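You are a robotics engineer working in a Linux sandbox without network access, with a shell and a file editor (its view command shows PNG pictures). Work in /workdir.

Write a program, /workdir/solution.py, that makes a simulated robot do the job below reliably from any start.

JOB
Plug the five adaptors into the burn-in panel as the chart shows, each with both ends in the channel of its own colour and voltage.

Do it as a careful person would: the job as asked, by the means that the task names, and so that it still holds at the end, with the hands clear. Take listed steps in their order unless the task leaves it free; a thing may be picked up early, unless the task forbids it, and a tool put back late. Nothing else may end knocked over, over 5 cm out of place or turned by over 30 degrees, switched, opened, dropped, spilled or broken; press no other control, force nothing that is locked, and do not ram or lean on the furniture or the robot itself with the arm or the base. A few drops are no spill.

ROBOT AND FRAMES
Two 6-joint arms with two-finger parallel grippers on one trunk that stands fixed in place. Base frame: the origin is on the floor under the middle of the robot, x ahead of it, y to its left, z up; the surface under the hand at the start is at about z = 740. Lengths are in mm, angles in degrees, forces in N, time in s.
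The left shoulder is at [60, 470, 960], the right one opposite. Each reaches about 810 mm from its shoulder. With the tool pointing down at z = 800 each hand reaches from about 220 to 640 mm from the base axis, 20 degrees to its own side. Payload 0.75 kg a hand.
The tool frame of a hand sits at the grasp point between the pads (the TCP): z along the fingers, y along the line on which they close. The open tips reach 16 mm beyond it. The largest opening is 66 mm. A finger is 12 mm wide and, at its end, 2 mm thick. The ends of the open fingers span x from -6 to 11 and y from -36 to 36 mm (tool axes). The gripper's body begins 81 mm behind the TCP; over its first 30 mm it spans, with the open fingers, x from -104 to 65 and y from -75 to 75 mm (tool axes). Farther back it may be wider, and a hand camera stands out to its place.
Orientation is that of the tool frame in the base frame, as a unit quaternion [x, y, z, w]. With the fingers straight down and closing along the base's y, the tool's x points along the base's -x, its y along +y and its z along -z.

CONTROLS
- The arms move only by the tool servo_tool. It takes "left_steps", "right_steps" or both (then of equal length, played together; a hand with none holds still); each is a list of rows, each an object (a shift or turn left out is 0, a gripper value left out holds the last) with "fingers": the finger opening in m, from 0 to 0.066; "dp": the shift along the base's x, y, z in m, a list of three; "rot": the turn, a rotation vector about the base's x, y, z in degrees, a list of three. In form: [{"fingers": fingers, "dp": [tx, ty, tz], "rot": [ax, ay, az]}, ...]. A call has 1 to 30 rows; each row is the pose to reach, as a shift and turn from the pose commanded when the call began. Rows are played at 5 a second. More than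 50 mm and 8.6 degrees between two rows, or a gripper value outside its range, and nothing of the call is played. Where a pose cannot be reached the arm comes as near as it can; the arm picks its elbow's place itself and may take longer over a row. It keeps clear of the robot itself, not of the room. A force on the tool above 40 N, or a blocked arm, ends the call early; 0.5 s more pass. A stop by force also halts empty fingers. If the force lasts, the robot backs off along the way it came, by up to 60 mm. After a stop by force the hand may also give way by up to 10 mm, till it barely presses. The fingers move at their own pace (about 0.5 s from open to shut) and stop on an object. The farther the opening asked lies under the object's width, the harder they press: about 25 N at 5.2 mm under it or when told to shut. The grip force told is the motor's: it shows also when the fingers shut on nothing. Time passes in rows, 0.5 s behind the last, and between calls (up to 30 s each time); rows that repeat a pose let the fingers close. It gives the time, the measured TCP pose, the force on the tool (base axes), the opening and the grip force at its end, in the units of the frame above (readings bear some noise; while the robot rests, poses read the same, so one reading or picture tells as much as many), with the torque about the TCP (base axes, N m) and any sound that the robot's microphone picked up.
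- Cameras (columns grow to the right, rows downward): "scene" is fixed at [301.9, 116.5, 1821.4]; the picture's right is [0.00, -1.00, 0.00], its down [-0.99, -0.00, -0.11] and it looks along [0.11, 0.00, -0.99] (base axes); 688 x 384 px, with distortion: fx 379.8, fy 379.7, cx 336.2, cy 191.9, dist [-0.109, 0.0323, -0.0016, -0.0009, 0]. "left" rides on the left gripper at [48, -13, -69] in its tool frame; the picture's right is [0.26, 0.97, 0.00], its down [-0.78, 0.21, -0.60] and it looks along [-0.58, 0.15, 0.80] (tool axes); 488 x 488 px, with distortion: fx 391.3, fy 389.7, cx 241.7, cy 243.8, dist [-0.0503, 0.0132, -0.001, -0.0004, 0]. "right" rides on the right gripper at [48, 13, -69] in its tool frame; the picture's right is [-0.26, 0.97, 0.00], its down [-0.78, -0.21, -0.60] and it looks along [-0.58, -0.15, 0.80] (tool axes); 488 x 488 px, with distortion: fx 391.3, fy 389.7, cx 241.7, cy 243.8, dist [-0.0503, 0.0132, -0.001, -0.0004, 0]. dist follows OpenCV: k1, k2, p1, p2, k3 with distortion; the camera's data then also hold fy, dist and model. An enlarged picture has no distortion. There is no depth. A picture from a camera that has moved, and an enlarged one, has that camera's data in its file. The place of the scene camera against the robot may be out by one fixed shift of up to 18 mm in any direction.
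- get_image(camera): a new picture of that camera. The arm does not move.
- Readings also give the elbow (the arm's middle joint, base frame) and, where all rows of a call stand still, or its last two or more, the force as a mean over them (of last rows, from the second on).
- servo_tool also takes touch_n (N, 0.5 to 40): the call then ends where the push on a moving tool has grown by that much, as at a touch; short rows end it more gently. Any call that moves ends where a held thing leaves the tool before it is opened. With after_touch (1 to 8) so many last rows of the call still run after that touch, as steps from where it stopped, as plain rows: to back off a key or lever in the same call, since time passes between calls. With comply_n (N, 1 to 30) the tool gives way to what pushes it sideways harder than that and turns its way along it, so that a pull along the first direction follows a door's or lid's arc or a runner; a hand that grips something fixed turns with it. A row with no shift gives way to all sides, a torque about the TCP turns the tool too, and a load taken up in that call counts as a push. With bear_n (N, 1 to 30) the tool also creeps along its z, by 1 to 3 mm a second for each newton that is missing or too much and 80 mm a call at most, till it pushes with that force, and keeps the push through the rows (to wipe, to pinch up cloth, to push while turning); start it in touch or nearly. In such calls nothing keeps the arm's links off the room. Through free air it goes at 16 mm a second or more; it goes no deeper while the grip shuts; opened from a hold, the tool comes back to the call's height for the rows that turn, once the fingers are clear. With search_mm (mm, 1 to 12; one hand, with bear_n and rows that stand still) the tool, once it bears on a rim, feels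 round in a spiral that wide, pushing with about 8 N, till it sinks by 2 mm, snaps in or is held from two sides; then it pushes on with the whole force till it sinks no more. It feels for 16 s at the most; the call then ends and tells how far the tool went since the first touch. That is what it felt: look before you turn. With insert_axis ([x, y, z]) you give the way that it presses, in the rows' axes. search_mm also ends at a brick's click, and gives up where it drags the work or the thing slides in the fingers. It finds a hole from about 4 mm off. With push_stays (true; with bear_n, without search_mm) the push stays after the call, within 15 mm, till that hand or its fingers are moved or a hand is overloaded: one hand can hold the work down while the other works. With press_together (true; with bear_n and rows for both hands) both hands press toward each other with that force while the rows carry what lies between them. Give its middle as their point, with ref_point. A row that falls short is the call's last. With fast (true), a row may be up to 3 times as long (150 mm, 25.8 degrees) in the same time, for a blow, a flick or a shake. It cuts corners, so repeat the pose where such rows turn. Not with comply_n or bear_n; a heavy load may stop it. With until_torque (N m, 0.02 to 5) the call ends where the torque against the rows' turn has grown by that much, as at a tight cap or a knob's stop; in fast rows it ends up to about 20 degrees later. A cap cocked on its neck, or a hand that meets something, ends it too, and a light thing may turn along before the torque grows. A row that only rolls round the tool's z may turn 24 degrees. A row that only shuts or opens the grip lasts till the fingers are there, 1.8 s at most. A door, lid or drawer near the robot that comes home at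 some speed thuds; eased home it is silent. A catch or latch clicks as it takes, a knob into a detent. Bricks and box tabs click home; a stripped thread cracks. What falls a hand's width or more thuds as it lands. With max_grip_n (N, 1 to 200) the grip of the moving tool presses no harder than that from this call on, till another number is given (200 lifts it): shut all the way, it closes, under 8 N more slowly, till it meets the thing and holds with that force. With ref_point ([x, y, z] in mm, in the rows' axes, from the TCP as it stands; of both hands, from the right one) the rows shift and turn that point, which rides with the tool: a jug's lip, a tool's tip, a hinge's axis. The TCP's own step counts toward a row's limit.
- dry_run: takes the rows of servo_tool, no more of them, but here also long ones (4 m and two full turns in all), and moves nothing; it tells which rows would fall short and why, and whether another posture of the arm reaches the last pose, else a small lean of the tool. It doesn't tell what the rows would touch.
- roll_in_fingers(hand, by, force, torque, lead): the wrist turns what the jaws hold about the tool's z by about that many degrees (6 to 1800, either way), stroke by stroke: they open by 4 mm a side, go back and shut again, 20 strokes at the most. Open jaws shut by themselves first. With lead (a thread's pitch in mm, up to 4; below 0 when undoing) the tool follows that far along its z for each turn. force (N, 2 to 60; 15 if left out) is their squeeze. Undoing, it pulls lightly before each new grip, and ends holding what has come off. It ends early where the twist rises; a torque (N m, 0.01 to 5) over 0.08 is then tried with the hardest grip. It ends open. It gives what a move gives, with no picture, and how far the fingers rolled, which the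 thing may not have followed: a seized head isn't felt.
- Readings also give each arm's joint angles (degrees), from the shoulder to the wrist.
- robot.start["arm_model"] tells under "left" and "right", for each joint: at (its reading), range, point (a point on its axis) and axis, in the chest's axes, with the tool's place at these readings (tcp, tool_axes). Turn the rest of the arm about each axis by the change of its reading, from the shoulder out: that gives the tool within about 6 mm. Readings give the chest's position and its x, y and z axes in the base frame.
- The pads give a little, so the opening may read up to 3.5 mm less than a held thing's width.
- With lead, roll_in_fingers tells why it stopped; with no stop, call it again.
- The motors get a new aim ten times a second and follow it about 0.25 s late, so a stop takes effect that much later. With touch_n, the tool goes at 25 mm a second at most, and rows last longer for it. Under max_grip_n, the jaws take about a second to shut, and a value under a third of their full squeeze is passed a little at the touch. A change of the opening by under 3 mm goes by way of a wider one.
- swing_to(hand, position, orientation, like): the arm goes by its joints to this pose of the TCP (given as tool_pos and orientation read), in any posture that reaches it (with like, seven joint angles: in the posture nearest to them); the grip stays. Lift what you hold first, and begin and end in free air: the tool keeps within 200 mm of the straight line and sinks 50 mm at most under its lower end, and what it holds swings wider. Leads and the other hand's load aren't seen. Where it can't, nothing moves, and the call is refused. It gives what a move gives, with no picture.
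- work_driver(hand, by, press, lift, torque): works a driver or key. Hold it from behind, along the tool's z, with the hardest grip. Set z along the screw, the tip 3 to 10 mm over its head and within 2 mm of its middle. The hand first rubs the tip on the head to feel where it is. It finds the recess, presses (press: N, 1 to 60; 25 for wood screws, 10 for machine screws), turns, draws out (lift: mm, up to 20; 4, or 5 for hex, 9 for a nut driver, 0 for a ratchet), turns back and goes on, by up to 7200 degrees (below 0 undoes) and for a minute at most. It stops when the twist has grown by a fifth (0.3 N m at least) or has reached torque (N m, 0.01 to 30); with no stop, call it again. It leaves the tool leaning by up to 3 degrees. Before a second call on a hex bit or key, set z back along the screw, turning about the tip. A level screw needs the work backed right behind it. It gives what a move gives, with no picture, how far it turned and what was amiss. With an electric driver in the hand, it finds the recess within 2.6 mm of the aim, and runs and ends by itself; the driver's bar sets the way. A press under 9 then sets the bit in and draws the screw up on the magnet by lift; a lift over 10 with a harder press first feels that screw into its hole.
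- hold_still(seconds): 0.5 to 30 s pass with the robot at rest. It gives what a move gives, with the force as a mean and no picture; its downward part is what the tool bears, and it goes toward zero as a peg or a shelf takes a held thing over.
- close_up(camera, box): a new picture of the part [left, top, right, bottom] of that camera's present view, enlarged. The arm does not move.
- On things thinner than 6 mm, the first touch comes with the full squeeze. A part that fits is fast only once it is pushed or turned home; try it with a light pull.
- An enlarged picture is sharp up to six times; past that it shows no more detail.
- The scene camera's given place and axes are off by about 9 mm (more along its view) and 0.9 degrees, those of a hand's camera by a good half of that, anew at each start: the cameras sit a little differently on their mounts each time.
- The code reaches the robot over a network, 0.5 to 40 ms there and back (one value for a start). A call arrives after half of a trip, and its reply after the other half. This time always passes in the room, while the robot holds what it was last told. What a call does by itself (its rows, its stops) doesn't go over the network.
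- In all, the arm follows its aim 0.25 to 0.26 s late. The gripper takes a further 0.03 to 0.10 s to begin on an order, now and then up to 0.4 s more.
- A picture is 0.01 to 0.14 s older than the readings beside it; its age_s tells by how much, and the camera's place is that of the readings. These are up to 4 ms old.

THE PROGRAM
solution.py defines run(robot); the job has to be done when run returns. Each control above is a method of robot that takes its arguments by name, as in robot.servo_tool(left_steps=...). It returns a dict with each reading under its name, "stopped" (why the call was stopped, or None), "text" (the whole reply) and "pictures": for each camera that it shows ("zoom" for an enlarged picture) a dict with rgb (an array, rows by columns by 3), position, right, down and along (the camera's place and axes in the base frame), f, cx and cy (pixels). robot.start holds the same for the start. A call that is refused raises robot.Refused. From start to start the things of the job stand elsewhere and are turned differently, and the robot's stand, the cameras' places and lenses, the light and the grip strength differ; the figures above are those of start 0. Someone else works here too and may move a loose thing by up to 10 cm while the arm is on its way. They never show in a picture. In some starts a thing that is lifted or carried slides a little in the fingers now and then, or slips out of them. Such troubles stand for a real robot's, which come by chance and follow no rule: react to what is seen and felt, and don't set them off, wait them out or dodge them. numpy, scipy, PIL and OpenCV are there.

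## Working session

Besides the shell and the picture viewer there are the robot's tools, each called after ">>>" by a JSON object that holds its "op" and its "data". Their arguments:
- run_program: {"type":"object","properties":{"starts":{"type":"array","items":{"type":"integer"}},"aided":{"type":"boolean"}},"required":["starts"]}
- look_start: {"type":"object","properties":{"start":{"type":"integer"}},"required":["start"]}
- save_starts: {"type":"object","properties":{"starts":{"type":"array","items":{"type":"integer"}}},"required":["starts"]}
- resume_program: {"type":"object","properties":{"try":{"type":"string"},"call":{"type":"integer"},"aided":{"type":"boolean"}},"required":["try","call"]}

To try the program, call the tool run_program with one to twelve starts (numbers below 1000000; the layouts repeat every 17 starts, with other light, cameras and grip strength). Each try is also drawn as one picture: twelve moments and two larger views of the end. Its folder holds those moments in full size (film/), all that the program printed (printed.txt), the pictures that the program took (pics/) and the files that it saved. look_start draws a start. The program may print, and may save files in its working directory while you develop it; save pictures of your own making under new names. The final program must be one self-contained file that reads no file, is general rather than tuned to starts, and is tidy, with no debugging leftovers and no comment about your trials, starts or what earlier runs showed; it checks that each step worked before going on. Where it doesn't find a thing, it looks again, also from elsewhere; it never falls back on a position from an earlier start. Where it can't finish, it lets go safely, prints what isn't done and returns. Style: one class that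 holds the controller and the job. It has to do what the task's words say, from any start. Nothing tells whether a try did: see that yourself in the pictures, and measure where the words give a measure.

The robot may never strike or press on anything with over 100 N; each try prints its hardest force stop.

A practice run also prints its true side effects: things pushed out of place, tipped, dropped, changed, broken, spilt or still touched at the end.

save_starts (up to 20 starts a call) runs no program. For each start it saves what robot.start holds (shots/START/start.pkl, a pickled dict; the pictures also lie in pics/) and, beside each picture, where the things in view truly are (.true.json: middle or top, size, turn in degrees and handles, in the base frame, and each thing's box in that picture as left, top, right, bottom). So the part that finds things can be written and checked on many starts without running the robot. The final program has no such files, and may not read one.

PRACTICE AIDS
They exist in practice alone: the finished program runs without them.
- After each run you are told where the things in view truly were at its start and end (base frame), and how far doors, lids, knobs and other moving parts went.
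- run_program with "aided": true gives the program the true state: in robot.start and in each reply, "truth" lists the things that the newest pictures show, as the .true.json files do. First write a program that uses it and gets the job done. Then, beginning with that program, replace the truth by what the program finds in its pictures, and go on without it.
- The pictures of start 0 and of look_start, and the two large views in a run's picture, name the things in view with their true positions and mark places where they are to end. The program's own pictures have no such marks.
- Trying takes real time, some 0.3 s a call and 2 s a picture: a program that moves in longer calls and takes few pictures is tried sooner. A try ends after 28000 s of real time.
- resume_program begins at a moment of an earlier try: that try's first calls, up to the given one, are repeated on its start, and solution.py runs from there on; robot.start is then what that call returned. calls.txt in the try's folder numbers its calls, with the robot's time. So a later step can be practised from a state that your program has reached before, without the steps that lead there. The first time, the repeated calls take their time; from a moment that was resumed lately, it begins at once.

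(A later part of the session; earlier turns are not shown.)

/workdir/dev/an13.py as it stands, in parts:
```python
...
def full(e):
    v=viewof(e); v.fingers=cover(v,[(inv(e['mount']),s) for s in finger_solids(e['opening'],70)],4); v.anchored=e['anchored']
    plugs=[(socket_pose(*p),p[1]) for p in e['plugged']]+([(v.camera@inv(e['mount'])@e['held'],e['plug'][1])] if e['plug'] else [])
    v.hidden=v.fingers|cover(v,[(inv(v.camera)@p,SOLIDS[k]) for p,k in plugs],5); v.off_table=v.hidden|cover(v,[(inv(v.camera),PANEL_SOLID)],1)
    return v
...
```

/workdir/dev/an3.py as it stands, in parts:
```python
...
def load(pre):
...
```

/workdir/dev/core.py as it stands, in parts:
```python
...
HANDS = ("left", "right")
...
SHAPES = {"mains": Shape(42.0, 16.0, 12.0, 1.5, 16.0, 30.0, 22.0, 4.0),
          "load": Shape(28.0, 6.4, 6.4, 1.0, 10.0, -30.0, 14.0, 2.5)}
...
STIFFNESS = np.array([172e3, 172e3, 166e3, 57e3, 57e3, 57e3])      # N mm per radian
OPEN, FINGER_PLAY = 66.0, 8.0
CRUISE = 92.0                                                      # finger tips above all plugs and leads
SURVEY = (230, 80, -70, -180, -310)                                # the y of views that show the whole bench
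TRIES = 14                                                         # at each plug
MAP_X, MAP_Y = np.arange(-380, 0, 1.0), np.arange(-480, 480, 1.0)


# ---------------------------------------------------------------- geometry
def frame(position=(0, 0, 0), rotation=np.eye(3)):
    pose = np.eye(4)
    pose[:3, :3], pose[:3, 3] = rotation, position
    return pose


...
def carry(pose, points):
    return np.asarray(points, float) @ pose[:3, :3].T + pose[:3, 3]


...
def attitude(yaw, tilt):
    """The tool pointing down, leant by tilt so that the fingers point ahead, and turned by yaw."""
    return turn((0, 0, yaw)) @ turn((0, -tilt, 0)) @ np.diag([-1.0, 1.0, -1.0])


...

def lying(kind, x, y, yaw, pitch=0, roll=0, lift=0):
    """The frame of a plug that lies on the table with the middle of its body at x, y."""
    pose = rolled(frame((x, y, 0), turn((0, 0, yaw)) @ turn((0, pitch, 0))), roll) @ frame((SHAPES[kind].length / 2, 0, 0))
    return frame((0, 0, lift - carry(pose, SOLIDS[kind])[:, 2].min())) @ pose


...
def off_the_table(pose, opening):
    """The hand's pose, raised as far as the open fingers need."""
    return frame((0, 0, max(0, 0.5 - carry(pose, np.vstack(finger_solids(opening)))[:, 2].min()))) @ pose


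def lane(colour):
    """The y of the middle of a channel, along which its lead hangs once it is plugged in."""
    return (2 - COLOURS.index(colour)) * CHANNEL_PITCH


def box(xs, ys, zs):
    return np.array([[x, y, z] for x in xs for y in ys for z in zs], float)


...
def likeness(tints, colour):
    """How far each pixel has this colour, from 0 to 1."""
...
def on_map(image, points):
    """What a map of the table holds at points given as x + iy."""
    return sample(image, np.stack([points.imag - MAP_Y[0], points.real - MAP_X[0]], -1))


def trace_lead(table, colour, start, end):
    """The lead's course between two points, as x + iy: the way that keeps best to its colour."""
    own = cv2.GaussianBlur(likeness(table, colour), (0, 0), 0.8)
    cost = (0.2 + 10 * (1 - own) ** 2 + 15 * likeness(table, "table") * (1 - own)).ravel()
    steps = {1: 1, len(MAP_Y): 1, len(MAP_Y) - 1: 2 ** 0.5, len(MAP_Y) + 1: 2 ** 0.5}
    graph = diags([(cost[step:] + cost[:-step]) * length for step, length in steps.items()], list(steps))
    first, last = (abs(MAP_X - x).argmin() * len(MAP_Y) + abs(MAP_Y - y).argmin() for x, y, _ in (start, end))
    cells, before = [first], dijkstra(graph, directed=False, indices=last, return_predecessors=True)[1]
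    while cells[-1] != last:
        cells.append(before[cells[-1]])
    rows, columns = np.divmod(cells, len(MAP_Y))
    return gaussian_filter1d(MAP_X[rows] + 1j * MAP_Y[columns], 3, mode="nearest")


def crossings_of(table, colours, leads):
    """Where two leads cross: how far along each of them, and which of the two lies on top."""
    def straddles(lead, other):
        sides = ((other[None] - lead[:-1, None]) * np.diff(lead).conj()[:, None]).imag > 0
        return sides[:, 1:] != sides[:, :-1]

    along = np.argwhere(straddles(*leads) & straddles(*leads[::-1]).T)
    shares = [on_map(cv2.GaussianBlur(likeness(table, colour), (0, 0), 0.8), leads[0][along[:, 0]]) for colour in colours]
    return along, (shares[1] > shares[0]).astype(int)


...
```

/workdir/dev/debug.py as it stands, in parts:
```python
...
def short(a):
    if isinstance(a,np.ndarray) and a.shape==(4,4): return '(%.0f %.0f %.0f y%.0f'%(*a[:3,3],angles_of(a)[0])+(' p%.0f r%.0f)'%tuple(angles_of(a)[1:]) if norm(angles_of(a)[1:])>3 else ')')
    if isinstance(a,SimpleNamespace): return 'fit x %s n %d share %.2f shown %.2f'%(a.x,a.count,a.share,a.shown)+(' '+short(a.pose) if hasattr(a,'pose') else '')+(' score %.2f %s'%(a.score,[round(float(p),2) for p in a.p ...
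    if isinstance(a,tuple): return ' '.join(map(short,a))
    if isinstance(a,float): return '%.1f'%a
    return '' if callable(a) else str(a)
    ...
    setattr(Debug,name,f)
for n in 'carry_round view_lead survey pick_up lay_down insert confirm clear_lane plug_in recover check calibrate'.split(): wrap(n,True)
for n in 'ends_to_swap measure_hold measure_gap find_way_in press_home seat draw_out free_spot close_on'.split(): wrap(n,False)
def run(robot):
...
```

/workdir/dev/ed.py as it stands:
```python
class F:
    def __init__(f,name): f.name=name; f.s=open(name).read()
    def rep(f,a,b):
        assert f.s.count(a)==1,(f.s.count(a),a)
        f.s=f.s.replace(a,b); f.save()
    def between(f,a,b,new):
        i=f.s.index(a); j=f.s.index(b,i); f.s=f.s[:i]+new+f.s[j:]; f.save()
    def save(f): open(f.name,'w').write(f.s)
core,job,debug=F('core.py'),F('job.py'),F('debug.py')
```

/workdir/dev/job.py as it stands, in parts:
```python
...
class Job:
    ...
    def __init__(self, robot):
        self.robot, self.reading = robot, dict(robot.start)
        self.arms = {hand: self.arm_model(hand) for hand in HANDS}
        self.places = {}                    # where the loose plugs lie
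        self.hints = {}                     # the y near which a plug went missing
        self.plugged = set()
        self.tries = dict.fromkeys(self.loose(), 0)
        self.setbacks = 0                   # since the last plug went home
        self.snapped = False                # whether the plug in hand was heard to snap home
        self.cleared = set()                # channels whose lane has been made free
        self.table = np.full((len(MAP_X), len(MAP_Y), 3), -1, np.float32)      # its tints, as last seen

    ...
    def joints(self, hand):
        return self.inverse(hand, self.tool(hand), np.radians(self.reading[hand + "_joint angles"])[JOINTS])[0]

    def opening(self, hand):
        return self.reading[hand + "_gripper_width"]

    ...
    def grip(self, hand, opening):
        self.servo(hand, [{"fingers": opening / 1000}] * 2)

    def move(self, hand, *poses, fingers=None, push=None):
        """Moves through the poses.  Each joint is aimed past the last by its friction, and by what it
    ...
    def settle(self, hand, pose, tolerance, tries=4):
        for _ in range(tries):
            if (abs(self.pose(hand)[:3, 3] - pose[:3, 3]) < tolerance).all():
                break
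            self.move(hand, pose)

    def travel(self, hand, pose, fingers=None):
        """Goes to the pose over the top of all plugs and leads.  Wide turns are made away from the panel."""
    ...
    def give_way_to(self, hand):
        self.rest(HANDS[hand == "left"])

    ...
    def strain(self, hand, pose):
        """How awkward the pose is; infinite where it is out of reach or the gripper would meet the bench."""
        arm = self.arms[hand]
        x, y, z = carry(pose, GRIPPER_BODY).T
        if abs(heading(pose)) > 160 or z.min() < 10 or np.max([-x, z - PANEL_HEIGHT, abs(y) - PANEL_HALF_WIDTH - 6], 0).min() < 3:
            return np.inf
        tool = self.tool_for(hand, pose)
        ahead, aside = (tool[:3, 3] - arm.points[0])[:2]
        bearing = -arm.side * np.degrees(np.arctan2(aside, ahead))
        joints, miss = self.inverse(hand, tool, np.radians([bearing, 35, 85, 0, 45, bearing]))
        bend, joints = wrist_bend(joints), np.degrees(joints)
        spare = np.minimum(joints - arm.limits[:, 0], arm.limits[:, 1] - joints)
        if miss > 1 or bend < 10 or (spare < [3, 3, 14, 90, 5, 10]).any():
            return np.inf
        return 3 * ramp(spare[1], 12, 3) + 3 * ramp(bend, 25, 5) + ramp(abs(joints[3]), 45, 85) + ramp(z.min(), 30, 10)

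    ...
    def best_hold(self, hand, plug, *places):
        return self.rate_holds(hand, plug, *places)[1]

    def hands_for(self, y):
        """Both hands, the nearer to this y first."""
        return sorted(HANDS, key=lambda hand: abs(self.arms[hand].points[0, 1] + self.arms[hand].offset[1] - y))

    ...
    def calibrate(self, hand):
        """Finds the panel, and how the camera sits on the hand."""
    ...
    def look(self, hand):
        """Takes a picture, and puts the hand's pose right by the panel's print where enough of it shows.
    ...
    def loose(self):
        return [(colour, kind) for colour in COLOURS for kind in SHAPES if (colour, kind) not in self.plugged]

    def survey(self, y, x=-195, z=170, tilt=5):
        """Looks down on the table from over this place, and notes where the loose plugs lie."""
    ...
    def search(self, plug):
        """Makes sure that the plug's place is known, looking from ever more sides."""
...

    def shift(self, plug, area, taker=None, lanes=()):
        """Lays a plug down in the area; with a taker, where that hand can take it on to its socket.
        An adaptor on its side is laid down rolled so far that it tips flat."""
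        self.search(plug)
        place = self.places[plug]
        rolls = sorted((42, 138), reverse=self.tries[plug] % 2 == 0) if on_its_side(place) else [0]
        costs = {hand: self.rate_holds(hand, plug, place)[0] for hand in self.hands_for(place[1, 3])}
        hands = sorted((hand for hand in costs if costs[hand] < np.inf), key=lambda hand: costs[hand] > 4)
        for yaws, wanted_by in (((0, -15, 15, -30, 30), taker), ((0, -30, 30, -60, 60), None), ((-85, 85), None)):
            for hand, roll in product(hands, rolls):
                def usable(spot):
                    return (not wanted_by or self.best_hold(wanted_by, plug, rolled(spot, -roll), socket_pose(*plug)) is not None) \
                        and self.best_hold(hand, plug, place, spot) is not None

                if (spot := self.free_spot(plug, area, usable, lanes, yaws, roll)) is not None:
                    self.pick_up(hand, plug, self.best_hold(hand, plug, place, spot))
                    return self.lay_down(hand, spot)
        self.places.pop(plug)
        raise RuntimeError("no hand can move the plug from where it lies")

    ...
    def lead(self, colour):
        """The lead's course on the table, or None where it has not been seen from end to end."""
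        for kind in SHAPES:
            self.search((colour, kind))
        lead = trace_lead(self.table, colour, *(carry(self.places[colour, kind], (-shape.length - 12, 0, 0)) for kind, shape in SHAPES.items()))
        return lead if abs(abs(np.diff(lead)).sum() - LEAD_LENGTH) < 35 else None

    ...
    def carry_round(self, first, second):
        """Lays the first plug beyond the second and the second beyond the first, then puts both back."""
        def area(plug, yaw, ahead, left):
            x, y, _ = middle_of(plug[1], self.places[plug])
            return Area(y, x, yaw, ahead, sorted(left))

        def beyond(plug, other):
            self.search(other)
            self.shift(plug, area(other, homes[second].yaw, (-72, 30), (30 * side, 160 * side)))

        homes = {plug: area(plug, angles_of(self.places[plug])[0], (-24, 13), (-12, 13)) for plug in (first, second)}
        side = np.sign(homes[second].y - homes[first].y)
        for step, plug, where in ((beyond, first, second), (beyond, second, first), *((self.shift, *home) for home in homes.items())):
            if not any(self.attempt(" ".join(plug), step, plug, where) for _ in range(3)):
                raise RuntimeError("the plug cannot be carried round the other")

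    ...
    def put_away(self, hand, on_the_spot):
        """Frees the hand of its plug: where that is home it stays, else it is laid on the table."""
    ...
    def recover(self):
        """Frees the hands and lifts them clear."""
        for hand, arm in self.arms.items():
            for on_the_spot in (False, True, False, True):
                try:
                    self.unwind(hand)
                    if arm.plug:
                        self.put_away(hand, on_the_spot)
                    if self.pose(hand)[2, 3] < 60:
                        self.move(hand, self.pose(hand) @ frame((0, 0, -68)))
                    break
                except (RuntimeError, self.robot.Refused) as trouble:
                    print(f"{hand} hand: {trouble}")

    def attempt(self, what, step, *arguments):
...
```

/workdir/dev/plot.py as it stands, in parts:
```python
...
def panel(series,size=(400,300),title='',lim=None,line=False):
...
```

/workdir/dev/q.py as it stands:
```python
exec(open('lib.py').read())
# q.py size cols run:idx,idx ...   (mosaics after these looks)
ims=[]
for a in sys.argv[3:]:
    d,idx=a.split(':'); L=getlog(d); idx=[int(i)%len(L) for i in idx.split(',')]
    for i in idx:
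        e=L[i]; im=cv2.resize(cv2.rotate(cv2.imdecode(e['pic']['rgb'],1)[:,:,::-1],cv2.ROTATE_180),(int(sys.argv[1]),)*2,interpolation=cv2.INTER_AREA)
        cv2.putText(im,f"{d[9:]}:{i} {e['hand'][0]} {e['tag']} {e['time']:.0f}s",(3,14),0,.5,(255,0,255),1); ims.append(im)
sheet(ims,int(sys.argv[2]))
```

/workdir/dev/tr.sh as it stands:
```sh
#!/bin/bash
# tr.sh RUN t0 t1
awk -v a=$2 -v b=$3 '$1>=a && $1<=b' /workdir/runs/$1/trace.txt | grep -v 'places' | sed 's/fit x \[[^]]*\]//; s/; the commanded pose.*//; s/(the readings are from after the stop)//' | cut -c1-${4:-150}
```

```bash
cd /workdir/dev; ./tr.sh 018_start19 20 135 200 | grep -v "look\|MISS" | head -60; echo; ./tr.sh 018_start20 232 262 160; echo;  ./tr.sh 018_start22 0 700 200 | grep -v "look\|MISS" | grep -B3 -A6 "blue" | head -70
```

```text
   21  view_lead black
   21   survey -156.8 -255 205 -16
   23  view_lead red
   23   survey 40.4 -255 205 -16
   28  view_lead white
   28   survey 204.0 -255 205 -16
   32  view_lead blue
   32   survey 216.0 -255 205 -16
   35  ends_to_swap -> white mains blue load
   35  carry_round white mains blue load
   35   free_spot -> (-75 361 12 y21)
   35   pick_up left white mains 12
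   38    found  n 74 share 0.84 shown 1.00 (-80 167 12 y-22) score 2.66 [0.87, 0.84, 1.0, 1.0, 0.42]
   42    grip 30.8 [-22.3   0.   -4.9]
   42   lay_down left (-75 361 12 y21)
   46    measure_hold ->  n 103 share 0.93 shown 0.75 (-75 359 35 y21)
   50    found  n 86 share 0.92 shown 1.00 (-75 359 12 y22) score 2.75 [0.88, 0.92, 1.0, 1.0, 0.45]
   50   recover 
   50   survey -70 -195
   53   survey 80 -195
   56   survey -180 -195
   60   survey 230 -195
   64   recover 
   64   survey -70 -195
   67   survey 80 -195
   69   survey -180 -195
   74   survey 230 -195
   77   recover 
   77   TROUBLE the plug cannot be carried round the other
   77  recover 
   77  survey -70 -195
   80  survey 80 -195
   83  survey -180 -195
   87  survey 230 -195
   91  clear_lane red
   91   survey -308.0
   94   free_spot -> (-96 -378 6 y0)
   94   pick_up right yellow load 15
   97    found  n 53 share 0.90 shown 1.00 (-91 -279 6 y-10) score 2.71 [0.86, 0.9, 1.0, 1.0, 0.0]
  101    grip 11.3 [-14.5   0.   -2.9]
  101   lay_down right (-96 -378 6 y0)
  104    measure_hold ->  n 49 share 0.88 shown 0.60 (-96 -373 34 y1)
  109    found  n 51 share 0.86 shown 1.00 (-96 -380 6 y-4) score 2.62 [0.81, 0.86, 1.0, 1.0, 0.0]
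  109   free_spot -> (-89 -322 12 y0)
  109   pick_up right yellow mains 18
  111    found  n 93 share 0.96 shown 1.00 (-83 -228 12 y-9) score 2.80 [0.89, 0.96, 1.0, 1.0, 0.0]
  115    grip 31.2 [-20.7   0.   -3.3]
  115   lay_down right (-89 -322 12 y0)
  117    TROUBLE the plug slipped out of the fingers
  117  recover 
  117  survey -180 -195
  119  plug_in red load
  119   survey -129.8
  125   free_spot -> (-204 -157 6 y-15)
  125   pick_up left red load 24
  128    found  n 44 share 0.86 shown 1.00 (-86 15 6 y0) score 2.59 [0.82, 0.86, 1.0, 0.93, 0.0]
  131    grip 11.3 [-14.3   0.   -3.5]
  131   lay_down left (-204 -157 6 y-15)

  233    MISS left [-109.7  236.3   67.9] [-2.2 -4.7  3.9] [-0.8  0.1 -0.1] [19.1, 14.0, 0.0, 120.9, -7.7, 33.4, 28.1]
  233    look 55 l 180 1.0  [-111.9  229.6   72.3] d [ 0.  -2.   0.5] [-0.2 -0.6  0.2]
  233    found  n 48 share 0.92 shown 1.00 (-70 239 6 y4) score 2.72 [0.84, 0.92, 1.0, 1.0, 0.0]
  235    look 56 l 70 1.0  [-89.4 238.3  28.5] d [-0.3 -0.2 -0.4] [ 0.3 -0.5  0.2]
  237    grip 11.6 [-13.2   0.   -2.5]
  237   insert left
  240     look 57 l 90 0.97  [-45.   96.4  76.1] d [0.4 0.4 0.6] [-0.3  0.8 -0.7]
  240    measure_hold ->  n 44 share 0.85 shown 0.61 (-30 96 77 y-1)
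  241     look 58 l 60 0.91  [-32.6  95.4  51.5] d [0. 0. 0.] [ 0.  -0.1  0.1]
  241    measure_hold ->  n 44 share 0.85 shown 0.61 (-18 95 52 y-0)
  242     . None [-4.9 -0.1 -0.2] [-5.4, 2.2, 1.1]
  243     . None [-2.2 -0.8 -1. ] [-5.8, 1.8, 1.3]
  244     . 0 [ 0.6 -0.2  0.1] [-6.6, 2.0, 0.5]
  244     . 1.5 [ 3.3 -0.4 -0.5] [-6.2, 3.6, 1.9]
  245     . 3 [ 5.1 -0.3 -0.6] [-8.9, 3.5, 1.2]
  245    find_way_in -> True
  246     . 10 [ 9.4 -0.4 -0.6] [-25.6, 11.0, 2.6]
  248     HEARD snap
  248     TROUBLE stopped in row 1 (left hand): the force on the tool passed its limit at 40 N 
  248  recover 
  251  plug_in blue mains
  251   pick_up left blue mains 12
  253    MISS left [-121.1  287.6   72. ] [-1.8 -4.7  6.9] [-0.7 -0.4 -0. ] [11.0, 9.6, 0.0, 126.1, -5.7, 31.9, 18.5]
  253    look 59 l 113 1.0  [-124.1  282.7   77.7] d [-1.1 -0.3 -1.2] [ 0.2 -0.9  0.2]
  253    found  n 83 share 0.94 shown 1.00 (-74 291 12 y4) score 2.72 [0.83, 0.94, 1.0, 1.0, 0.0]
  254    look 60 l 66 1.0  [-102.9  292.8   35.1] d [-0.2  1.2  0.3] [-0.  -0.2 -0.3]
  256    grip 31.1 [-20.2   0.   -4.3]
  256   insert left
  259    MISS left [-58.2 154.   78.3] [-3.6  6.  -7. ] [0.6 1.  0.4] [25.8, 25.9, 0.0, 100.5, -7.6, 44.8, 30.1]
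  259     look 61 l 59 1.0  [-60.1 159.4  72.2] d [ 1.6 -0.6  0.9] [-0.3  1.3  0.2]
  259    measure_hold ->  n 103 share 0.93 shown 0.75 (-39 159 75 y0)
  260     look 62 l 59 0.95  [-42.1 154.1  51.4] d [ 0.2  0.  -0.1] [-0.   0.1 -0.1]
  260    measure_hold ->  n 103 share 0.93 shown 0.75 (-21 154 55 y-0)
  261     . None [-1.7 -0.9 -0.8] [-4.8, 2.1, 0.6]
  262     . 0 [ 0.6 -1.8 -0.6] [-6.6, 2.0, 0.7]
  262     . 1.5 [ 0.6 -1.9 -0.8] [-9.5, 3.3, 1.4]

   26   survey 5.6 -255 205 -16
   29  view_lead white
   29   survey 81.7 -255 205 -16
   32  view_lead blue
   32   survey 253.9 -255 205 -16
   36  clear_lane red
   36   survey -308.0
   40   free_spot -> (-96 -378 6 y0)
   40   pick_up right yellow load 24
   43    found  n 48 share 0.89 shown 1.00 (-44 -235 6 y-4) score 2.60 [0.77, 0.89, 1.0, 0.98, 0.0]
--
  167     . 1 [18.3  0.7  1. ] [-0.7, -1.4, 0.1]
  169   confirm right red mains
  169    measure_gap -> -0.5  n 89 share 0.95 shown 1.00 (1 -218 55 y-1)
  169  clear_lane blue
  169   survey 64.0
  173   free_spot -> (-96 -6 6 y0)
  173   pick_up left white load 21
  176    found  n 54 share 0.86 shown 1.00 (-65 81 6 y9) score 2.60 [0.79, 0.86, 1.0, 1.0, 0.0]
  180    grip 11.3 [-13.4   0.   -3.3]
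  180   lay_down left (-96 -6 6 y0)
--
  192   lay_down left (-89 50 12 y0)
  195    measure_hold ->  n 129 share 0.88 shown 0.79 (-89 54 32 y-1)
  199    found  n 99 share 0.93 shown 1.00 (-88 49 12 y1) score 2.53 [0.9, 0.93, 1.0, 0.5, 0.5]
  199  plug_in blue load
  199   survey 269.3
  201   TROUBLE no hand can move the plug from where it lies
  201  recover 
  201  survey -70 -195
  204  survey 80 -195
  206  survey -180 -195
  211  survey 230 -195
  214  plug_in blue load
  214   survey 269.6
  215   TROUBLE no hand can move the plug from where it lies
  215  recover 
  215  survey -70 -195
  218  survey 80 -195
  221  survey -180 -195
  225  survey 230 -195
  228  plug_in blue load
  228   survey 269.3
  230   TROUBLE no hand can move the plug from where it lies
  230  recover 
  230  survey -70 -195
  233  survey 80 -195
  235  survey -180 -195
  240  survey 230 -195
  243  plug_in blue load
  243   survey 269.6
  244   TROUBLE no hand can move the plug from where it lies
  244  recover 
  244  survey -70 -195
  248  survey 80 -195
  250  survey -180 -195
  254  survey 230 -195
  258  plug_in blue load
  258   survey 269.6
  259   TROUBLE no hand can move the plug from where it lies
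  259  recover 
  259  survey -70 -195
  262  survey 80 -195
  264  survey -180 -195
  269  survey 230 -195
  272  plug_in blue load
  272   survey 269.3
  274   TROUBLE no hand can move the plug from where it lies
  274  recover 
  274  survey -70 -195
```

```bash
cd /workdir/dev; cat > e.py <<'E'
from ed import *
core.rep('''OPEN, FINGER_PLAY = 66.0, 8.0
''','''OPEN, PINCH, FINGER_PLAY = 66.0, 22.0, 8.0
''')
core.rep('''def lying(kind''','''def tail_of(kind, pose):
    """Where the lead leaves a plug's sleeve."""
    return carry(pose, (-SHAPES[kind].length - 12, 0, 0))


def lying(kind''')
job.rep('''        if miss > 1 or bend < 10 or (spare''','''        if miss > 1 or bend < 6 or joints[4] < 10 or (spare''')
job.rep('''*(carry(self.places[colour, kind], (-shape.length - 12, 0, 0)) for kind, shape in SHAPES.items()))''','''*(tail_of(kind, self.places[colour, kind]) for kind in SHAPES))''')
job.rep('''    def shift(self, plug, area''','''    def lead_behind(self, plug):
        """The course of the lead on the table, from this plug on."""
        colour, kind = plug
        other = (colour, "load" if kind == "mains" else "mains")
        end = tail_of(other[1], self.places[other]) if other in self.places else (-200, lane(colour), 0)
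        return trace_lead(self.table, colour, tail_of(kind, self.places[plug]), end)

    def best_pinch(self, plug):
        """The hand and its pose for taking hold of the lead near this plug, and how far along the lead that is."""
        lead, ways = self.lead_behind(plug), []
        free = np.maximum(likeness(self.table, "table"), likeness(self.table, plug[0]))
        fingers = box(np.linspace(-8, 8, 9), np.linspace(-1, 1, 17) * (PINCH / 2 + 5), [0]) @ [1, 1j, 0]
        for at, askew, tilt in product(range(12, min(len(lead) - 5, 140), 8), (0, -25, 25), (4, 14, 24, 34)):
            yaw = (np.angle(lead[at - 5] - lead[at + 5], deg=True) + 90) % 180 - 90 + askew
            clutter = 1 - on_map(free, lead[at] + fingers * np.exp(1j * np.radians(yaw))).mean()
            cost = abs(at - 20 - 16 * (self.setbacks % 3)) / 25 + abs(askew) / 15 + abs(yaw) / 60 + tilt / 20 + 15 * clutter
            ways.append((cost, at, yaw, tilt))
        best = (np.inf,)
        for (cost, at, yaw, tilt), hand in product(sorted(ways), self.hands_for(lead[0].imag)):
            pose = frame((lead[at].real, lead[at].imag, 0), attitude(yaw, tilt))
            if cost < best[0] and (cost := cost + self.strain(hand, pose)) < best[0]:
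                best = (cost, hand, pose, abs(np.diff(lead[:at + 1])).sum())
        if best[0] == np.inf:
            raise RuntimeError("neither the plug nor its lead can be reached")
        return best[1:]

    def tug(self, plug):
        """Draws a plug by its lead to where it lies in the open and points at the panel."""
        x, y, _ = tail_of(plug[1], self.places[plug])
        self.survey(y)
        hand, pose, length = self.best_pinch(plug)
        self.give_way_to(hand)
        self.travel(hand, pose @ frame((12, 0, -68)), OPEN)
        self.look(hand)
        lead = self.lead_behind(plug)
        point = lead[abs(lead - complex(*pose[:2, 3])).argmin()]
        pose[:2, 3], self.hints[plug] = (point.real, point.imag), y
        self.places.pop(plug)
        self.move(hand, pose @ frame((0, 0, -26)), fingers=PINCH)
        self.look(hand)
        self.settle(hand, off_the_table(pose, PINCH), (4, 3, 0.8))
        self.grip(hand, 0)
        goal = frame((max(np.clip(x - 50, -190, -140) - length, -260), np.clip(y, -370, 330), 14), attitude(0, 4))
        self.move(hand, frame((0, 0, 16)) @ pose)
        self.settle(hand, goal, 8, 2)
        self.grip(hand, PINCH)
        self.move(hand, goal @ frame((0, 0, -68)))
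        self.survey(y)

    def fetch(self, plug):
        """Makes sure that the plug's place is known, and that a hand can take it there."""
        for _ in range(3):
            self.search(plug)
            if any(self.best_hold(hand, plug, self.places[plug]) is not None for hand in HANDS):
                return
            self.tug(plug)
        raise RuntimeError("no hand can take the plug where it lies")

    def shift(self, plug, area''')
job.rep('''        self.search(plug)
        place = self.places[plug]
        rolls''','''        self.fetch(plug)
        place = self.places[plug]
        rolls''')
job.rep('''        self.search(plug)
        hold = self.best_hold(hand, plug, self.places[plug], socket)''','''        self.fetch(plug)
        hold = self.best_hold(hand, plug, self.places[plug], socket)''')
job.rep('''(-24, 13), (-12, 13))''','''(-66, 13), (-12, 13))''')
job.rep('''                        self.put_away(hand, on_the_spot)
''','''                        self.put_away(hand, on_the_spot)
                    elif self.opening(hand) < PINCH / 2:
                        self.grip(hand, PINCH)
''')
debug.rep("'carry_round view_lead","'tug carry_round view_lead")
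debug.rep("'ends_to_swap ","'best_pinch ends_to_swap ")
E
python e.py; cat > x_tug.py <<'E'


def EXPERIMENT(j):
    for hand in HANDS: j.calibrate(hand)
    for y in SURVEY: j.survey(y)
    for plug in j.loose():
        j.search(plug); a=short(j.places[plug])
        j.attempt('tug',j.tug,plug)
        j.attempt('search',j.search,plug)
        print(plug,a,'->',short(j.places.get(plug)))
E
cat core.py job.py debug.py x_tug.py > ../solution.py; python lint.py
```

```text
undefined set()
no attr set()
unused {'_', 'npic'}
```

>>> {"op": "run_program", "data": {"starts": [22,32]}}

```text
start 22: the program ran to its end; ended at 153 s after 148 calls; force stops 3, the hardest at 48 N; side effects: none; picture: runs/019_start22/film.png
truly, at the start (base frame, mm): adaptor lead middle [327.0, 214.0, 743.0]; mains adaptor middle [454.0, 261.0, 752.0], turned -82.0 degrees; barrel plug middle [465.0, 210.0, 746.0], turned -82.0 degrees; adaptor lead middle [348.0, 389.0, 743.0]; mains adaptor middle [469.0, 447.0, 752.0], turned -76.0 degrees; barrel plug middle [485.0, 397.0, 746.0], turned -76.0 degrees; adaptor lead middle [342.0, 30.0, 743.0]; mains adaptor middle [473.0, 62.0, 752.0], turned -88.0 degrees; barrel plug middle [479.0, 11.0, 746.0], turned -88.0 degrees; adaptor lead middle [353.0, -69.0, 743.0]; mains adaptor middle [486.0, -52.0, 752.0], turned -94.0 degrees; barrel plug middle [486.0, -104.0, 746.0], turned -94.0 degrees; adaptor lead middle [300.0, 133.0, 743.0]; mains adaptor middle [431.0, 164.0, 752.0], turned -88.0 degrees; barrel plug middle [436.0, 112.0, 746.0], turned -88.0 degrees; earth bar middle [390.0, -375.0, 753.0], turned -90.0 degrees
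truly, at the end (base frame, mm): adaptor lead middle [274.0, 219.0, 743.0]; mains adaptor middle [402.0, 258.0, 752.0], turned -90.0 degrees; barrel plug middle [412.0, 208.0, 746.0], turned -88.0 degrees; adaptor lead middle [348.0, 389.0, 743.0]; mains adaptor middle [471.0, 448.0, 752.0], turned -76.0 degrees; barrel plug middle [485.0, 397.0, 746.0], turned -76.0 degrees; adaptor lead middle [290.0, 25.0, 743.0]; mains adaptor middle [421.0, 62.0, 752.0], turned -89.0 degrees; barrel plug middle [426.0, 12.0, 746.0], turned -88.0 degrees; adaptor lead middle [335.0, -57.0, 743.0]; mains adaptor middle [499.0, -45.0, 752.0], turned -95.0 degrees; barrel plug middle [429.0, -102.0, 746.0], turned -84.0 degrees; adaptor lead middle [253.0, 130.0, 743.0]; mains adaptor middle [389.0, 165.0, 752.0], turned -90.0 degrees; barrel plug middle [386.0, 110.0, 746.0], turned -88.0 degrees; bus bar middle [358.0, -375.0, 755.0], turned -90.0 degrees
('white', 'mains') (-73 133 12 y9) -> (-125 129 12 y-0)
('white', 'load') (-65 81 7 y8) -> (-119 78 6 y2)
tug: stopped in row 1 (left hand): the force on the tool passed its limit at 48 N (the readings are from after the stop); the commanded pose is now the measured one
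('blue', 'mains') (-58 320 12 y14) -> (-57 320 12 y14)
tug: stopped in row 1 (left hand): the force on the tool passed its limit at 40 N (the readings are from after the stop); the commanded pose is now the measured one
('blue', 'load') (-46 269 6 y14) -> (-46 269 6 y14)
('black', 'mains') (-53 -66 12 y3) -> (-105 -67 12 y2)
('black', 'load') (-52 -119 7 y2) -> (-104 -117 6 y3)
tug: stopped in row 1 (right hand): the force on the tool passed its limit at 45 N (the readings are from after the stop); the commanded pose is now the measured one
('yellow', 'mains') (-40 -183 12 y-4) -> (-27 -176 12 y-5)
('yellow', 'load') (-45 -235 7 y-4) -> (-102 -232 7 y6)
('red', 'mains') (-96 34 12 y1) -> (-138 35 12 y-0)
('red', 'load') (-94 -17 7 y2) -> (-145 -19 6 y2)

start 32: the program ran to its end; ended at 173 s after 162 calls; force stops 1, the hardest at 46 N; side effects: none; picture: runs/019_start32/film.png
truly, at the start (base frame, mm): adaptor lead middle [358.0, 270.0, 743.0]; mains adaptor middle [489.0, 303.0, 752.0], turned -87.0 degrees; barrel plug middle [495.0, 251.0, 746.0], turned -88.0 degrees; adaptor lead middle [366.0, 445.0, 743.0]; mains adaptor middle [494.0, 407.0, 752.0], turned -118.0 degrees; barrel plug middle [473.0, 359.0, 746.0], turned -118.0 degrees; adaptor lead middle [345.0, -56.0, 744.0]; mains adaptor middle [434.0, 45.0, 752.0], turned -53.0 degrees; barrel plug middle [468.0, 6.0, 746.0], turned -53.0 degrees; adaptor lead middle [308.0, -110.0, 743.0]; mains adaptor middle [442.0, -110.0, 752.0], turned -100.0 degrees; barrel plug middle [436.0, -162.0, 746.0], turned -100.0 degrees; adaptor lead middle [341.0, 152.0, 743.0]; mains adaptor middle [469.0, 196.0, 752.0], turned -83.0 degrees; barrel plug middle [479.0, 144.0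, 746.0], turned -83.0 degrees
truly, at the end (base frame, mm): adaptor lead middle [336.0, 261.0, 743.0]; mains adaptor middle [438.0, 303.0, 752.0], turned -92.0 degrees; barrel plug middle [495.0, 251.0, 746.0], turned -88.0 degrees; adaptor lead middle [342.0, 442.0, 743.0]; mains adaptor middle [495.0, 406.0, 752.0], turned -118.0 degrees; barrel plug middle [424.0, 370.0, 746.0], turned -92.0 degrees; adaptor lead middle [282.0, -11.0, 744.0]; mains adaptor middle [387.0, 73.0, 752.0], turned -71.0 degrees; barrel plug middle [427.0, -8.0, 746.0], turned -86.0 degrees; adaptor lead middle [243.0, -107.0, 743.0]; mains adaptor middle [364.0, -104.0, 752.0], turned -101.0 degrees; barrel plug middle [383.0, -154.0, 746.0], turned -93.0 degrees; adaptor lead middle [295.0, 136.0, 743.0]; mains adaptor middle [388.0, 193.0, 752.0], turned -92.0 degrees; barrel plug middle [450.0, 142.0, 746.0], turned -91.0 degrees; bus bar middle [358.0, -375.0, 755.0], turned -90.0 degrees
('white', 'mains') (-38 173 12 y2) -> (-89 173 12 y-2)
('white', 'load') (-30 122 7 y3) -> (-34 121 6 y2)
tug: stopped in row 1 (left hand): the force on the tool passed its limit at 46 N (the readings are from after the stop); the commanded pose is now the measured one
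('blue', 'mains') (-34 270 12 y-29) -> (-33 270 12 y-29)
('blue', 'load') (-59 225 7 y-27) -> (-106 240 6 y-2)
('black', 'mains') (-96 -78 19 y38 p-1 r49) -> (-140 -52 12 y21)
('black', 'load') (-65 -118 7 y37) -> (-103 -137 6 y0)
('yellow', 'mains') (-85 -243 12 y-10) -> (-163 -236 12 y-11)
('yellow', 'load') (-95 -294 7 y-11) -> (-148 -284 6 y-3)
('red', 'mains') (-57 67 12 y7) -> (-139 63 12 y-2)
tug: stopped in row 2 (left hand): the held thing left the tool; the commanded pose is now the measured one
('red', 'load') (-52 16 7 y7) -> (-81 12 6 y-1)
```

```bash
cd /workdir/dev; ./tr.sh 019_start22 38 112 190 | cut -c1-170 | head -80; ./tr.sh 019_start32 28 60 190 | cut -c1-170
```

```text
   43   survey 75.7
   44    look 12 l 365 1.0  [-191.9   73.   165.6] d [ 0.7 -0.2 -4.8] [ 0.1 -0.1 -0.3]
   44  tug blue mains
   44   survey 307.0
   46    look 13 l 167 1.0  [-198.   297.6  175.8] d [-0.6 -7.6  3.3] [-0.8 -0.5  0. ]
   46   best_pinch -> left (-82 301 0 y178 p14 r180) 28.1
   49   look 14 l 102 1.0  [-115.3  305.7   62.6] d [-1.8  4.7 -0.7] [ 0.2 -1.1  0.8]
   51   look 15 l 21 0.91  [-85.2 307.1  24.8] d [0.9 0.9 0.5] [-0.2  0.2  0.1]
   52   TROUBLE stopped in row 1 (left hand): the force on the tool passed its limit at 48 N 
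   52  recover 
   53  survey 230 -195
   55   look 16 l 273 1.0  [-188.9  230.3  170.6] d [ 2.  -0.1 -1.3] [-0.   0.9 -0.9]
   55  tug blue load
   55   survey 259.9
   56    look 17 l 237 1.0  [-196.7  257.8  172.4] d [-1.3 -3.   1.4] [-0.1  0.1 -0.2]
   56   best_pinch -> left (-65 301 0 y112 p14 r180) 51.2
   60   look 18 l 645 0.86  [-77.4 324.7  67.7] d [2.7 0.8 5.6] [-2.4 -1.1  0.7]
   62   look 19 l 134 0.95  [-69.7 293.1  24.5] d [-0.5  0.1 -3.1] [ 0.3  0.2 -0. ]
   63   TROUBLE stopped in row 1 (left hand): the force on the tool passed its limit at 40 N 
   63  recover 
   64  survey 230 -195
   68   MISS left [-195.  230.  170.] [ 6.5 -1.   6.7] [ 1.6 -0.3 -0.1] [23.7, -5.2, 0.0, 121.4, -4.7, 60.6, 23.8]
   68   look 20 l 271 1.0  [-190.   230.7  174.4] d [-1.5  1.7 -2.3] [-0.2  2.5 -0.8]
   68  tug black mains
   68   survey -69.2
   71    MISS left [-195.   -69.2  170. ] [-2.2  3.  -7.8] [ 1.3  0.7 -0.1] [57.9, 30.1, 0.0, 73.5, -6.8, 75.2, 58.3]
   71    look 21 l 381 1.0  [-197.1  -63.2  162.7] d [0.2 3.  0.5] [ 1.4  0.4 -0.2]
   71   best_pinch -> left (-159 -70 0 y180 p4 r180) 50.9
   74   look 22 l 220 1.0  [-177.5  -64.3   66.7] d [0.4 1.1 2.5] [ 0.3 -0.4  0.5]
   75   look 23 l 30 1.0  [-161.5  -69.    24.9] d [-0.7 -0.  -0.8] [-0.2 -0.1  0.3]
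   81   survey -69.2
   82    look 24 l 385 1.0  [-191.   -72.2  164.7] d [-0.1 -1.6 -5.5] [-0.2  0.4 -0.5]
   82  tug black load
   82   survey -120.1
   84    look 25 l 433 1.0  [-196.4 -118.1  172.4] d [2.3 3.6 3.8] [ 0.  -0.1 -0.2]
   84   best_pinch -> left (-144 -123 0 y-178 p4 r180) 51.0
   86   look 26 l 214 1.0  [-162.2 -122.5   66.2] d [-0.9 -2.8  2. ] [-0.  -0.   0.3]
   88   look 27 l 36 1.0  [-144.9 -121.1   25.8] d [-1.5 -0.8 -0.9] [ 0.1 -0.1  0.2]
   94   survey -120.1
   95    look 28 l 415 1.0  [-190.6 -122.5  166.5] d [ 1.4  0.4 -4.4] [-0.1  0.2 -0.4]
   95  tug yellow mains
   95   survey -179.0
   99    MISS left [-200.  270.  190.] [-1.  -3.   8.8] [-0.9 -0.1  0.5] [15.3, -10.9, 0.0, 121.7, 0.4, 66.6, 14.7]
  101    MISS right [-195. -179.  170.] [-2.1  2.2 -8.1] [-0.7  0.2  0.9] [58.1, 31.1, 0.0, 72.1, -5.2, 74.3, 58.4]
  101    look 29 r 282 1.0  [-198.1 -184.2  163.3] d [-1.  -7.4  1.5] [ 0.2 -0.  -0.1]
  101   best_pinch -> right (-67 -195 0 y154 p24 r180) 31.3
  104   look 30 r 187 1.0  [-104.  -175.5   52.6] d [-0.4  5.   0.5] [-0.4  0.2 -0.2]
  106   look 31 r 57 1.0  [ -81.7 -196.    24.6] d [-1.4 -0.7 -1.7] [ 0.2 -0.   0.2]
  106   MISS right [ -72.  -199.     2.6] [ 0.2 10.2 21.4] [ 1.  -1.4  0.5] [53.9, 54.7, 0.0, 60.0, -28.5, 61.7, 92.5]
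  107   MISS right [ -72.  -199.     2.6] [ 1.7 10.6 21.2] [ 1.2 -1.7  0.8] [53.9, 54.7, 0.0, 60.2, -28.7, 61.2, 92.4]
  108   TROUBLE stopped in row 1 (right hand): the force on the tool passed its limit at 45 N 
  108  recover 
  109  survey -180 -195
  111   look 32 r 275 1.0  [-189.7 -179.   171.6] d [ 3.3 -0.3 -0.4] [ 0.1 -0.4 -0.2]
  111  tug yellow load
  111   survey -231.9
   31   survey 171.1
   33    look 8 l 324 1.0  [-192.   168.5  172.2] d [ 0.1 -0.9  0.5] [-0.1  0.5  0.1]
   33  tug white load
   33   survey 119.4
   34    look 9 l 361 1.0  [-196.1  118.9  168.1] d [ 0.2 -0.2 -0.1] [0.  0.1 0. ]
   34   best_pinch -> left (-104 118 0 y-178 p4 r180) 26.9
   37   look 10 l 177 1.0  [-125.1  119.    64.3] d [0.  0.1 0. ] [ 0.  -0.1  0.2]
   39   look 11 l 40 1.0  [-103.7  120.7   23.3] d [ 0.8 -0.1 -1. ] [ 0.1 -0.5  0.4]
   44   MISS left [-104.   118.1   16. ] [-3.3  2.9 -6.6] [ 0.6  0.9 -0.6] [30.9, 33.4, 0.0, 101.0, -2.1, 44.4, 30.7]
   47   survey 119.4
   48    look 12 l 351 1.0  [-193.9  119.7  172.3] d [-0.9 -0.   1.2] [-0.1  0.7 -0.6]
   48  tug blue mains
   48   survey 296.1
   51    look 13 l 155 1.0  [-195.3  295.3  172.8] d [-0.   0.8  0.3] [ 0.  -0.3  0. ]
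   51   best_pinch -> left (-54 287 0 y124 p24 r180) 29.4
   54   look 14 l 453 0.96  [-78.9 319.   55. ] d [0.1 2.4 0. ] [ 1.1 -0.3  0.6]
   56   look 15 l 115 0.99  [-71.9 280.9  25.6] d [0.1 0.3 0.2] [0.1 0.1 0.1]
   57   TROUBLE stopped in row 1 (left hand): the force on the tool passed its limit at 46 N 
   57  recover 
   58  survey 230 -195
```

```bash
cd /workdir/dev; python q.py 400 3 019_start22:14,15,18,19,30,31 019_start32:10,11,15
```

```text
(no output)
```

View /workdir/v/a.png

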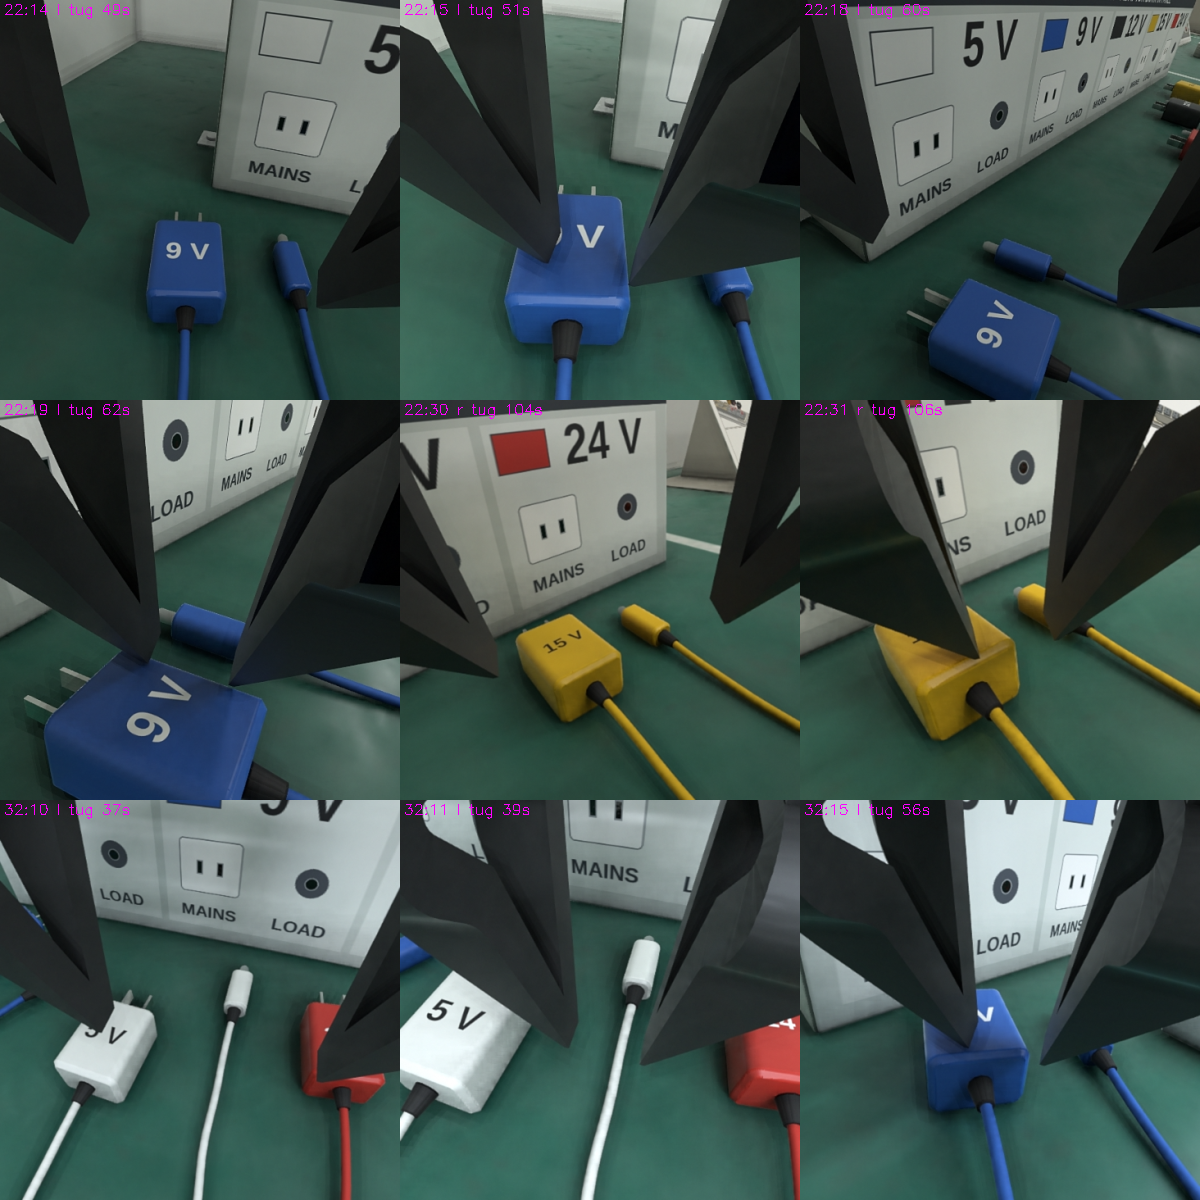

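```bash
cd /workdir/dev; cat > an17.py <<'E'
import pickle,glob,sys,numpy as np
for d in sorted(glob.glob('../runs/'+sys.argv[1]+'*')):
    st,rec=pickle.load(open(d+'/rec.pkl','rb')); 
    for i,(hand,rows,_,r,tag) in enumerate(rec):
        if tag=='tug' and rows[0].get('fingers')==0:
            print(d[8:],round(r['time']),hand,'z',[x[3][hand+'_tool_pos'][2] for x in rec[i-4:i+3]],'w',[x[3][hand+'_gripper_width'] for x in rec[i:i+3]],'F',r[hand+'_contact_force'])
E
python an17.py 019
```

```text
019_start22 27 left z [929.0, 823.6, 782.3, 758.6, 758.2, 772.2, 772.6] w [1.3, 1.3, 1.3] F [-3.2, 2.4, 1.6]
019_start22 39 left z [930.5, 824.3, 779.9, 757.9, 757.6, 770.7, 770.8] w [1.8, 1.8, 1.8] F [-1.5, 2.3, 2.0]
019_start22 77 left z [920.3, 821.8, 780.8, 757.0, 756.7, 770.4, 769.1] w [1.4, 1.4, 1.4] F [-2.6, 3.1, 5.1]
019_start22 90 left z [821.9, 782.4, 759.1, 757.9, 757.7, 771.6, 770.9] w [2.2, 2.2, 2.2] F [1.7, -0.5, 0.7]
019_start22 120 right z [821.3, 778.5, 756.9, 755.6, 755.7, 770.7, 770.8] w [1.3, 1.3, 1.4] F [-2.8, -1.7, 2.7]
019_start22 135 left z [929.4, 824.6, 780.4, 757.3, 756.8, 771.5, 771.2] w [1.4, 1.4, 1.4] F [-1.2, 2.3, 2.0]
019_start22 148 left z [828.0, 778.0, 758.3, 756.9, 756.7, 768.4, 770.1] w [1.4, 1.4, 1.4] F [-4.1, 3.5, 3.6]
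019_start32 27 left z [930.4, 823.0, 782.1, 759.6, 759.6, 773.0, 774.2] w [1.4, 1.4, 1.4] F [-2.9, 1.2, 1.5]
019_start32 43 left z [762.8, 762.5, 762.1, 761.3, 761.3, 768.1, 772.7] w [0.1, 0.1, 0.1] F [-11.3, 4.8, 10.8]
019_start32 70 left z [824.7, 783.2, 759.1, 757.9, 757.6, 772.3, 771.4] w [2.3, 2.3, 2.3] F [-1.2, 0.8, 2.4]
019_start32 87 left z [782.2, 780.2, 779.9, 780.0, 758.7, 759.0, 758.2] w [0.0, 0.0, 0.0] F [3.5, -6.5, 29.0]
019_start32 108 right z [918.8, 823.5, 781.3, 757.8, 757.7, 773.4, 770.9] w [2.2, 2.4, 2.4] F [-4.3, -7.7, 1.7]
019_start32 122 right z [933.6, 829.4, 781.3, 759.4, 759.3, 774.7, 775.3] w [1.2, 1.2, 1.2] F [-3.5, -6.2, 1.4]
019_start32 137 right z [932.1, 828.2, 785.9, 758.9, 758.8, 772.7, 772.1] w [2.5, 2.5, 2.5] F [-0.4, 1.9, 1.9]
019_start32 153 left z [928.9, 825.8, 781.5, 757.3, 756.8, 772.4, 774.2] w [1.1, 1.1, 1.1] F [-3.9, 2.7, 2.8]
019_start32 167 left z [824.1, 783.4, 761.4, 760.3, 760.3, 773.6, 774.5] w [2.2, 1.2, 0.0] F [-3.7, 1.8, 1.7]
```

```bash
cd /workdir/dev; cat > e.py <<'E'
from ed import *
core.between('''def trace_lead(''','''def crossings_of''','''def trace_lead(table, colour, start, goal):
    """The lead's course, as x + iy, from a point to a part of the map: the way that keeps best to its colour."""
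    own = cv2.GaussianBlur(likeness(table, colour), (0, 0), 0.8)
    cost = (0.2 + 10 * (1 - own) ** 2 + 15 * likeness(table, "table") * (1 - own)).ravel()
    steps = {1: 1, len(MAP_Y): 1, len(MAP_Y) - 1: 2 ** 0.5, len(MAP_Y) + 1: 2 ** 0.5}
    graph = diags([(cost[step:] + cost[:-step]) * length for step, length in steps.items()], list(steps))
    first = abs(MAP - start).argmin()
    costs, before = dijkstra(graph, directed=False, indices=first, return_predecessors=True)
    cells = [np.where(goal.ravel(), costs, np.inf).argmin()]
    while cells[-1] != first:
        cells.append(before[cells[-1]])
    return gaussian_filter1d(MAP.ravel()[cells[::-1]], 3, mode="nearest")


''')
core.rep('''MAP_X, MAP_Y = np.arange(-380, 0, 1.0), np.arange(-480, 480, 1.0)
''','''MAP_X, MAP_Y = np.arange(-380, 0, 1.0), np.arange(-480, 480, 1.0)
MAP = MAP_X[:, None] + 1j * MAP_Y                                  # the points of the table, as x + iy
''')
core.rep('''    """Where the lead leaves a plug's sleeve."""
    return carry(pose, (-SHAPES[kind].length - 12, 0, 0))
''','''    """Where the lead leaves a plug's sleeve, as x + iy."""
    return complex(*carry(pose, (-SHAPES[kind].length - 12, 0, 0))[:2])
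''')
job.rep('''        lead = trace_lead(self.table, colour, *(tail_of(kind, self.places[colour, kind]) for kind in SHAPES))
''','''        start, end = (tail_of(kind, self.places[colour, kind]) for kind in SHAPES)
        lead = trace_lead(self.table, colour, start, abs(MAP - end) < 1)
''')
job.rep('''np.full((len(MAP_X), len(MAP_Y), 3), -1, np.float32)      #''','''np.full((*MAP.shape, 3), -1, np.float32)      #''')
job.between('''    def lead_behind(self''','''        best = (np.inf,)''','''    def lead_behind(self, plug):
        """The course of the lead for a hand's width from this plug."""
        tail = tail_of(plug[1], self.places[plug])
        return trace_lead(self.table, plug[0], tail, abs(MAP - tail) > 100)

    def best_pinch(self, plug):
        """The hand and its pose for taking hold of the lead near this plug, and how far along the lead that is."""
        lead, bare, ways = self.lead_behind(plug), likeness(self.table, "table"), []
        fingers = box(np.linspace(-12, 12, 13), np.linspace(-1, 1, 23) * (PINCH / 2 + 12), [0]) @ [1, 1j, 0]
        for at, askew, tilt in product(range(16, len(lead) - 5, 6), (0, -25, 25), (4, 14, 24, 34)):
            yaw = (np.angle(lead[at - 5] - lead[at + 5], deg=True) + 90) % 180 - 90 + askew
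            clutter = 1 - on_map(bare, lead[at] + fingers * np.exp(1j * np.radians(yaw))).mean()
            cost = abs(at - 30 - 16 * (self.setbacks % 3)) / 25 + abs(askew) / 15 + abs(yaw) / 60 + tilt / 20 + 20 * clutter
            ways.append((cost, at, yaw, tilt))
''')
job.between('''        x, y, _ = tail_of(plug[1], self.places[plug])''','''    def fetch(self''','''        tail = tail_of(plug[1], self.places[plug])
        self.hints[plug] = y = tail.imag
        self.survey(y)
        hand, pose, length = self.best_pinch(plug)
        self.give_way_to(hand)
        self.travel(hand, pose @ frame((12, 0, -68)), OPEN)
        self.look(hand)
        point = min(self.lead_behind(plug), key=lambda point: abs(point - complex(*pose[:2, 3])))
        pose = frame((point.real, point.imag, 0), pose[:3, :3])
        self.places.pop(plug)
        self.move(hand, pose @ frame((0, 0, -26)), fingers=PINCH)
        self.look(hand)
        self.settle(hand, off_the_table(pose, PINCH), (4, 3, 1.5), 3)
        self.move(hand, frame((0, 0, -2.5)) @ self.pose(hand))
        self.grip(hand, 0)
        if self.opening(hand) < 0.6:
            raise RuntimeError("the fingers missed the lead")
        goal = frame((max(np.clip(tail.real - 50, -190, -140) - length, -260), np.clip(y, -370, 330), 14), attitude(0, 4))
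        self.move(hand, frame((0, 0, 16)) @ pose, goal)
        self.grip(hand, PINCH)
        self.survey(y)

''')
E
python e.py; cat core.py job.py debug.py x_tug.py > ../solution.py; python lint.py
```

```text
undefined set()
no attr set()
unused {'_', 'npic'}
```

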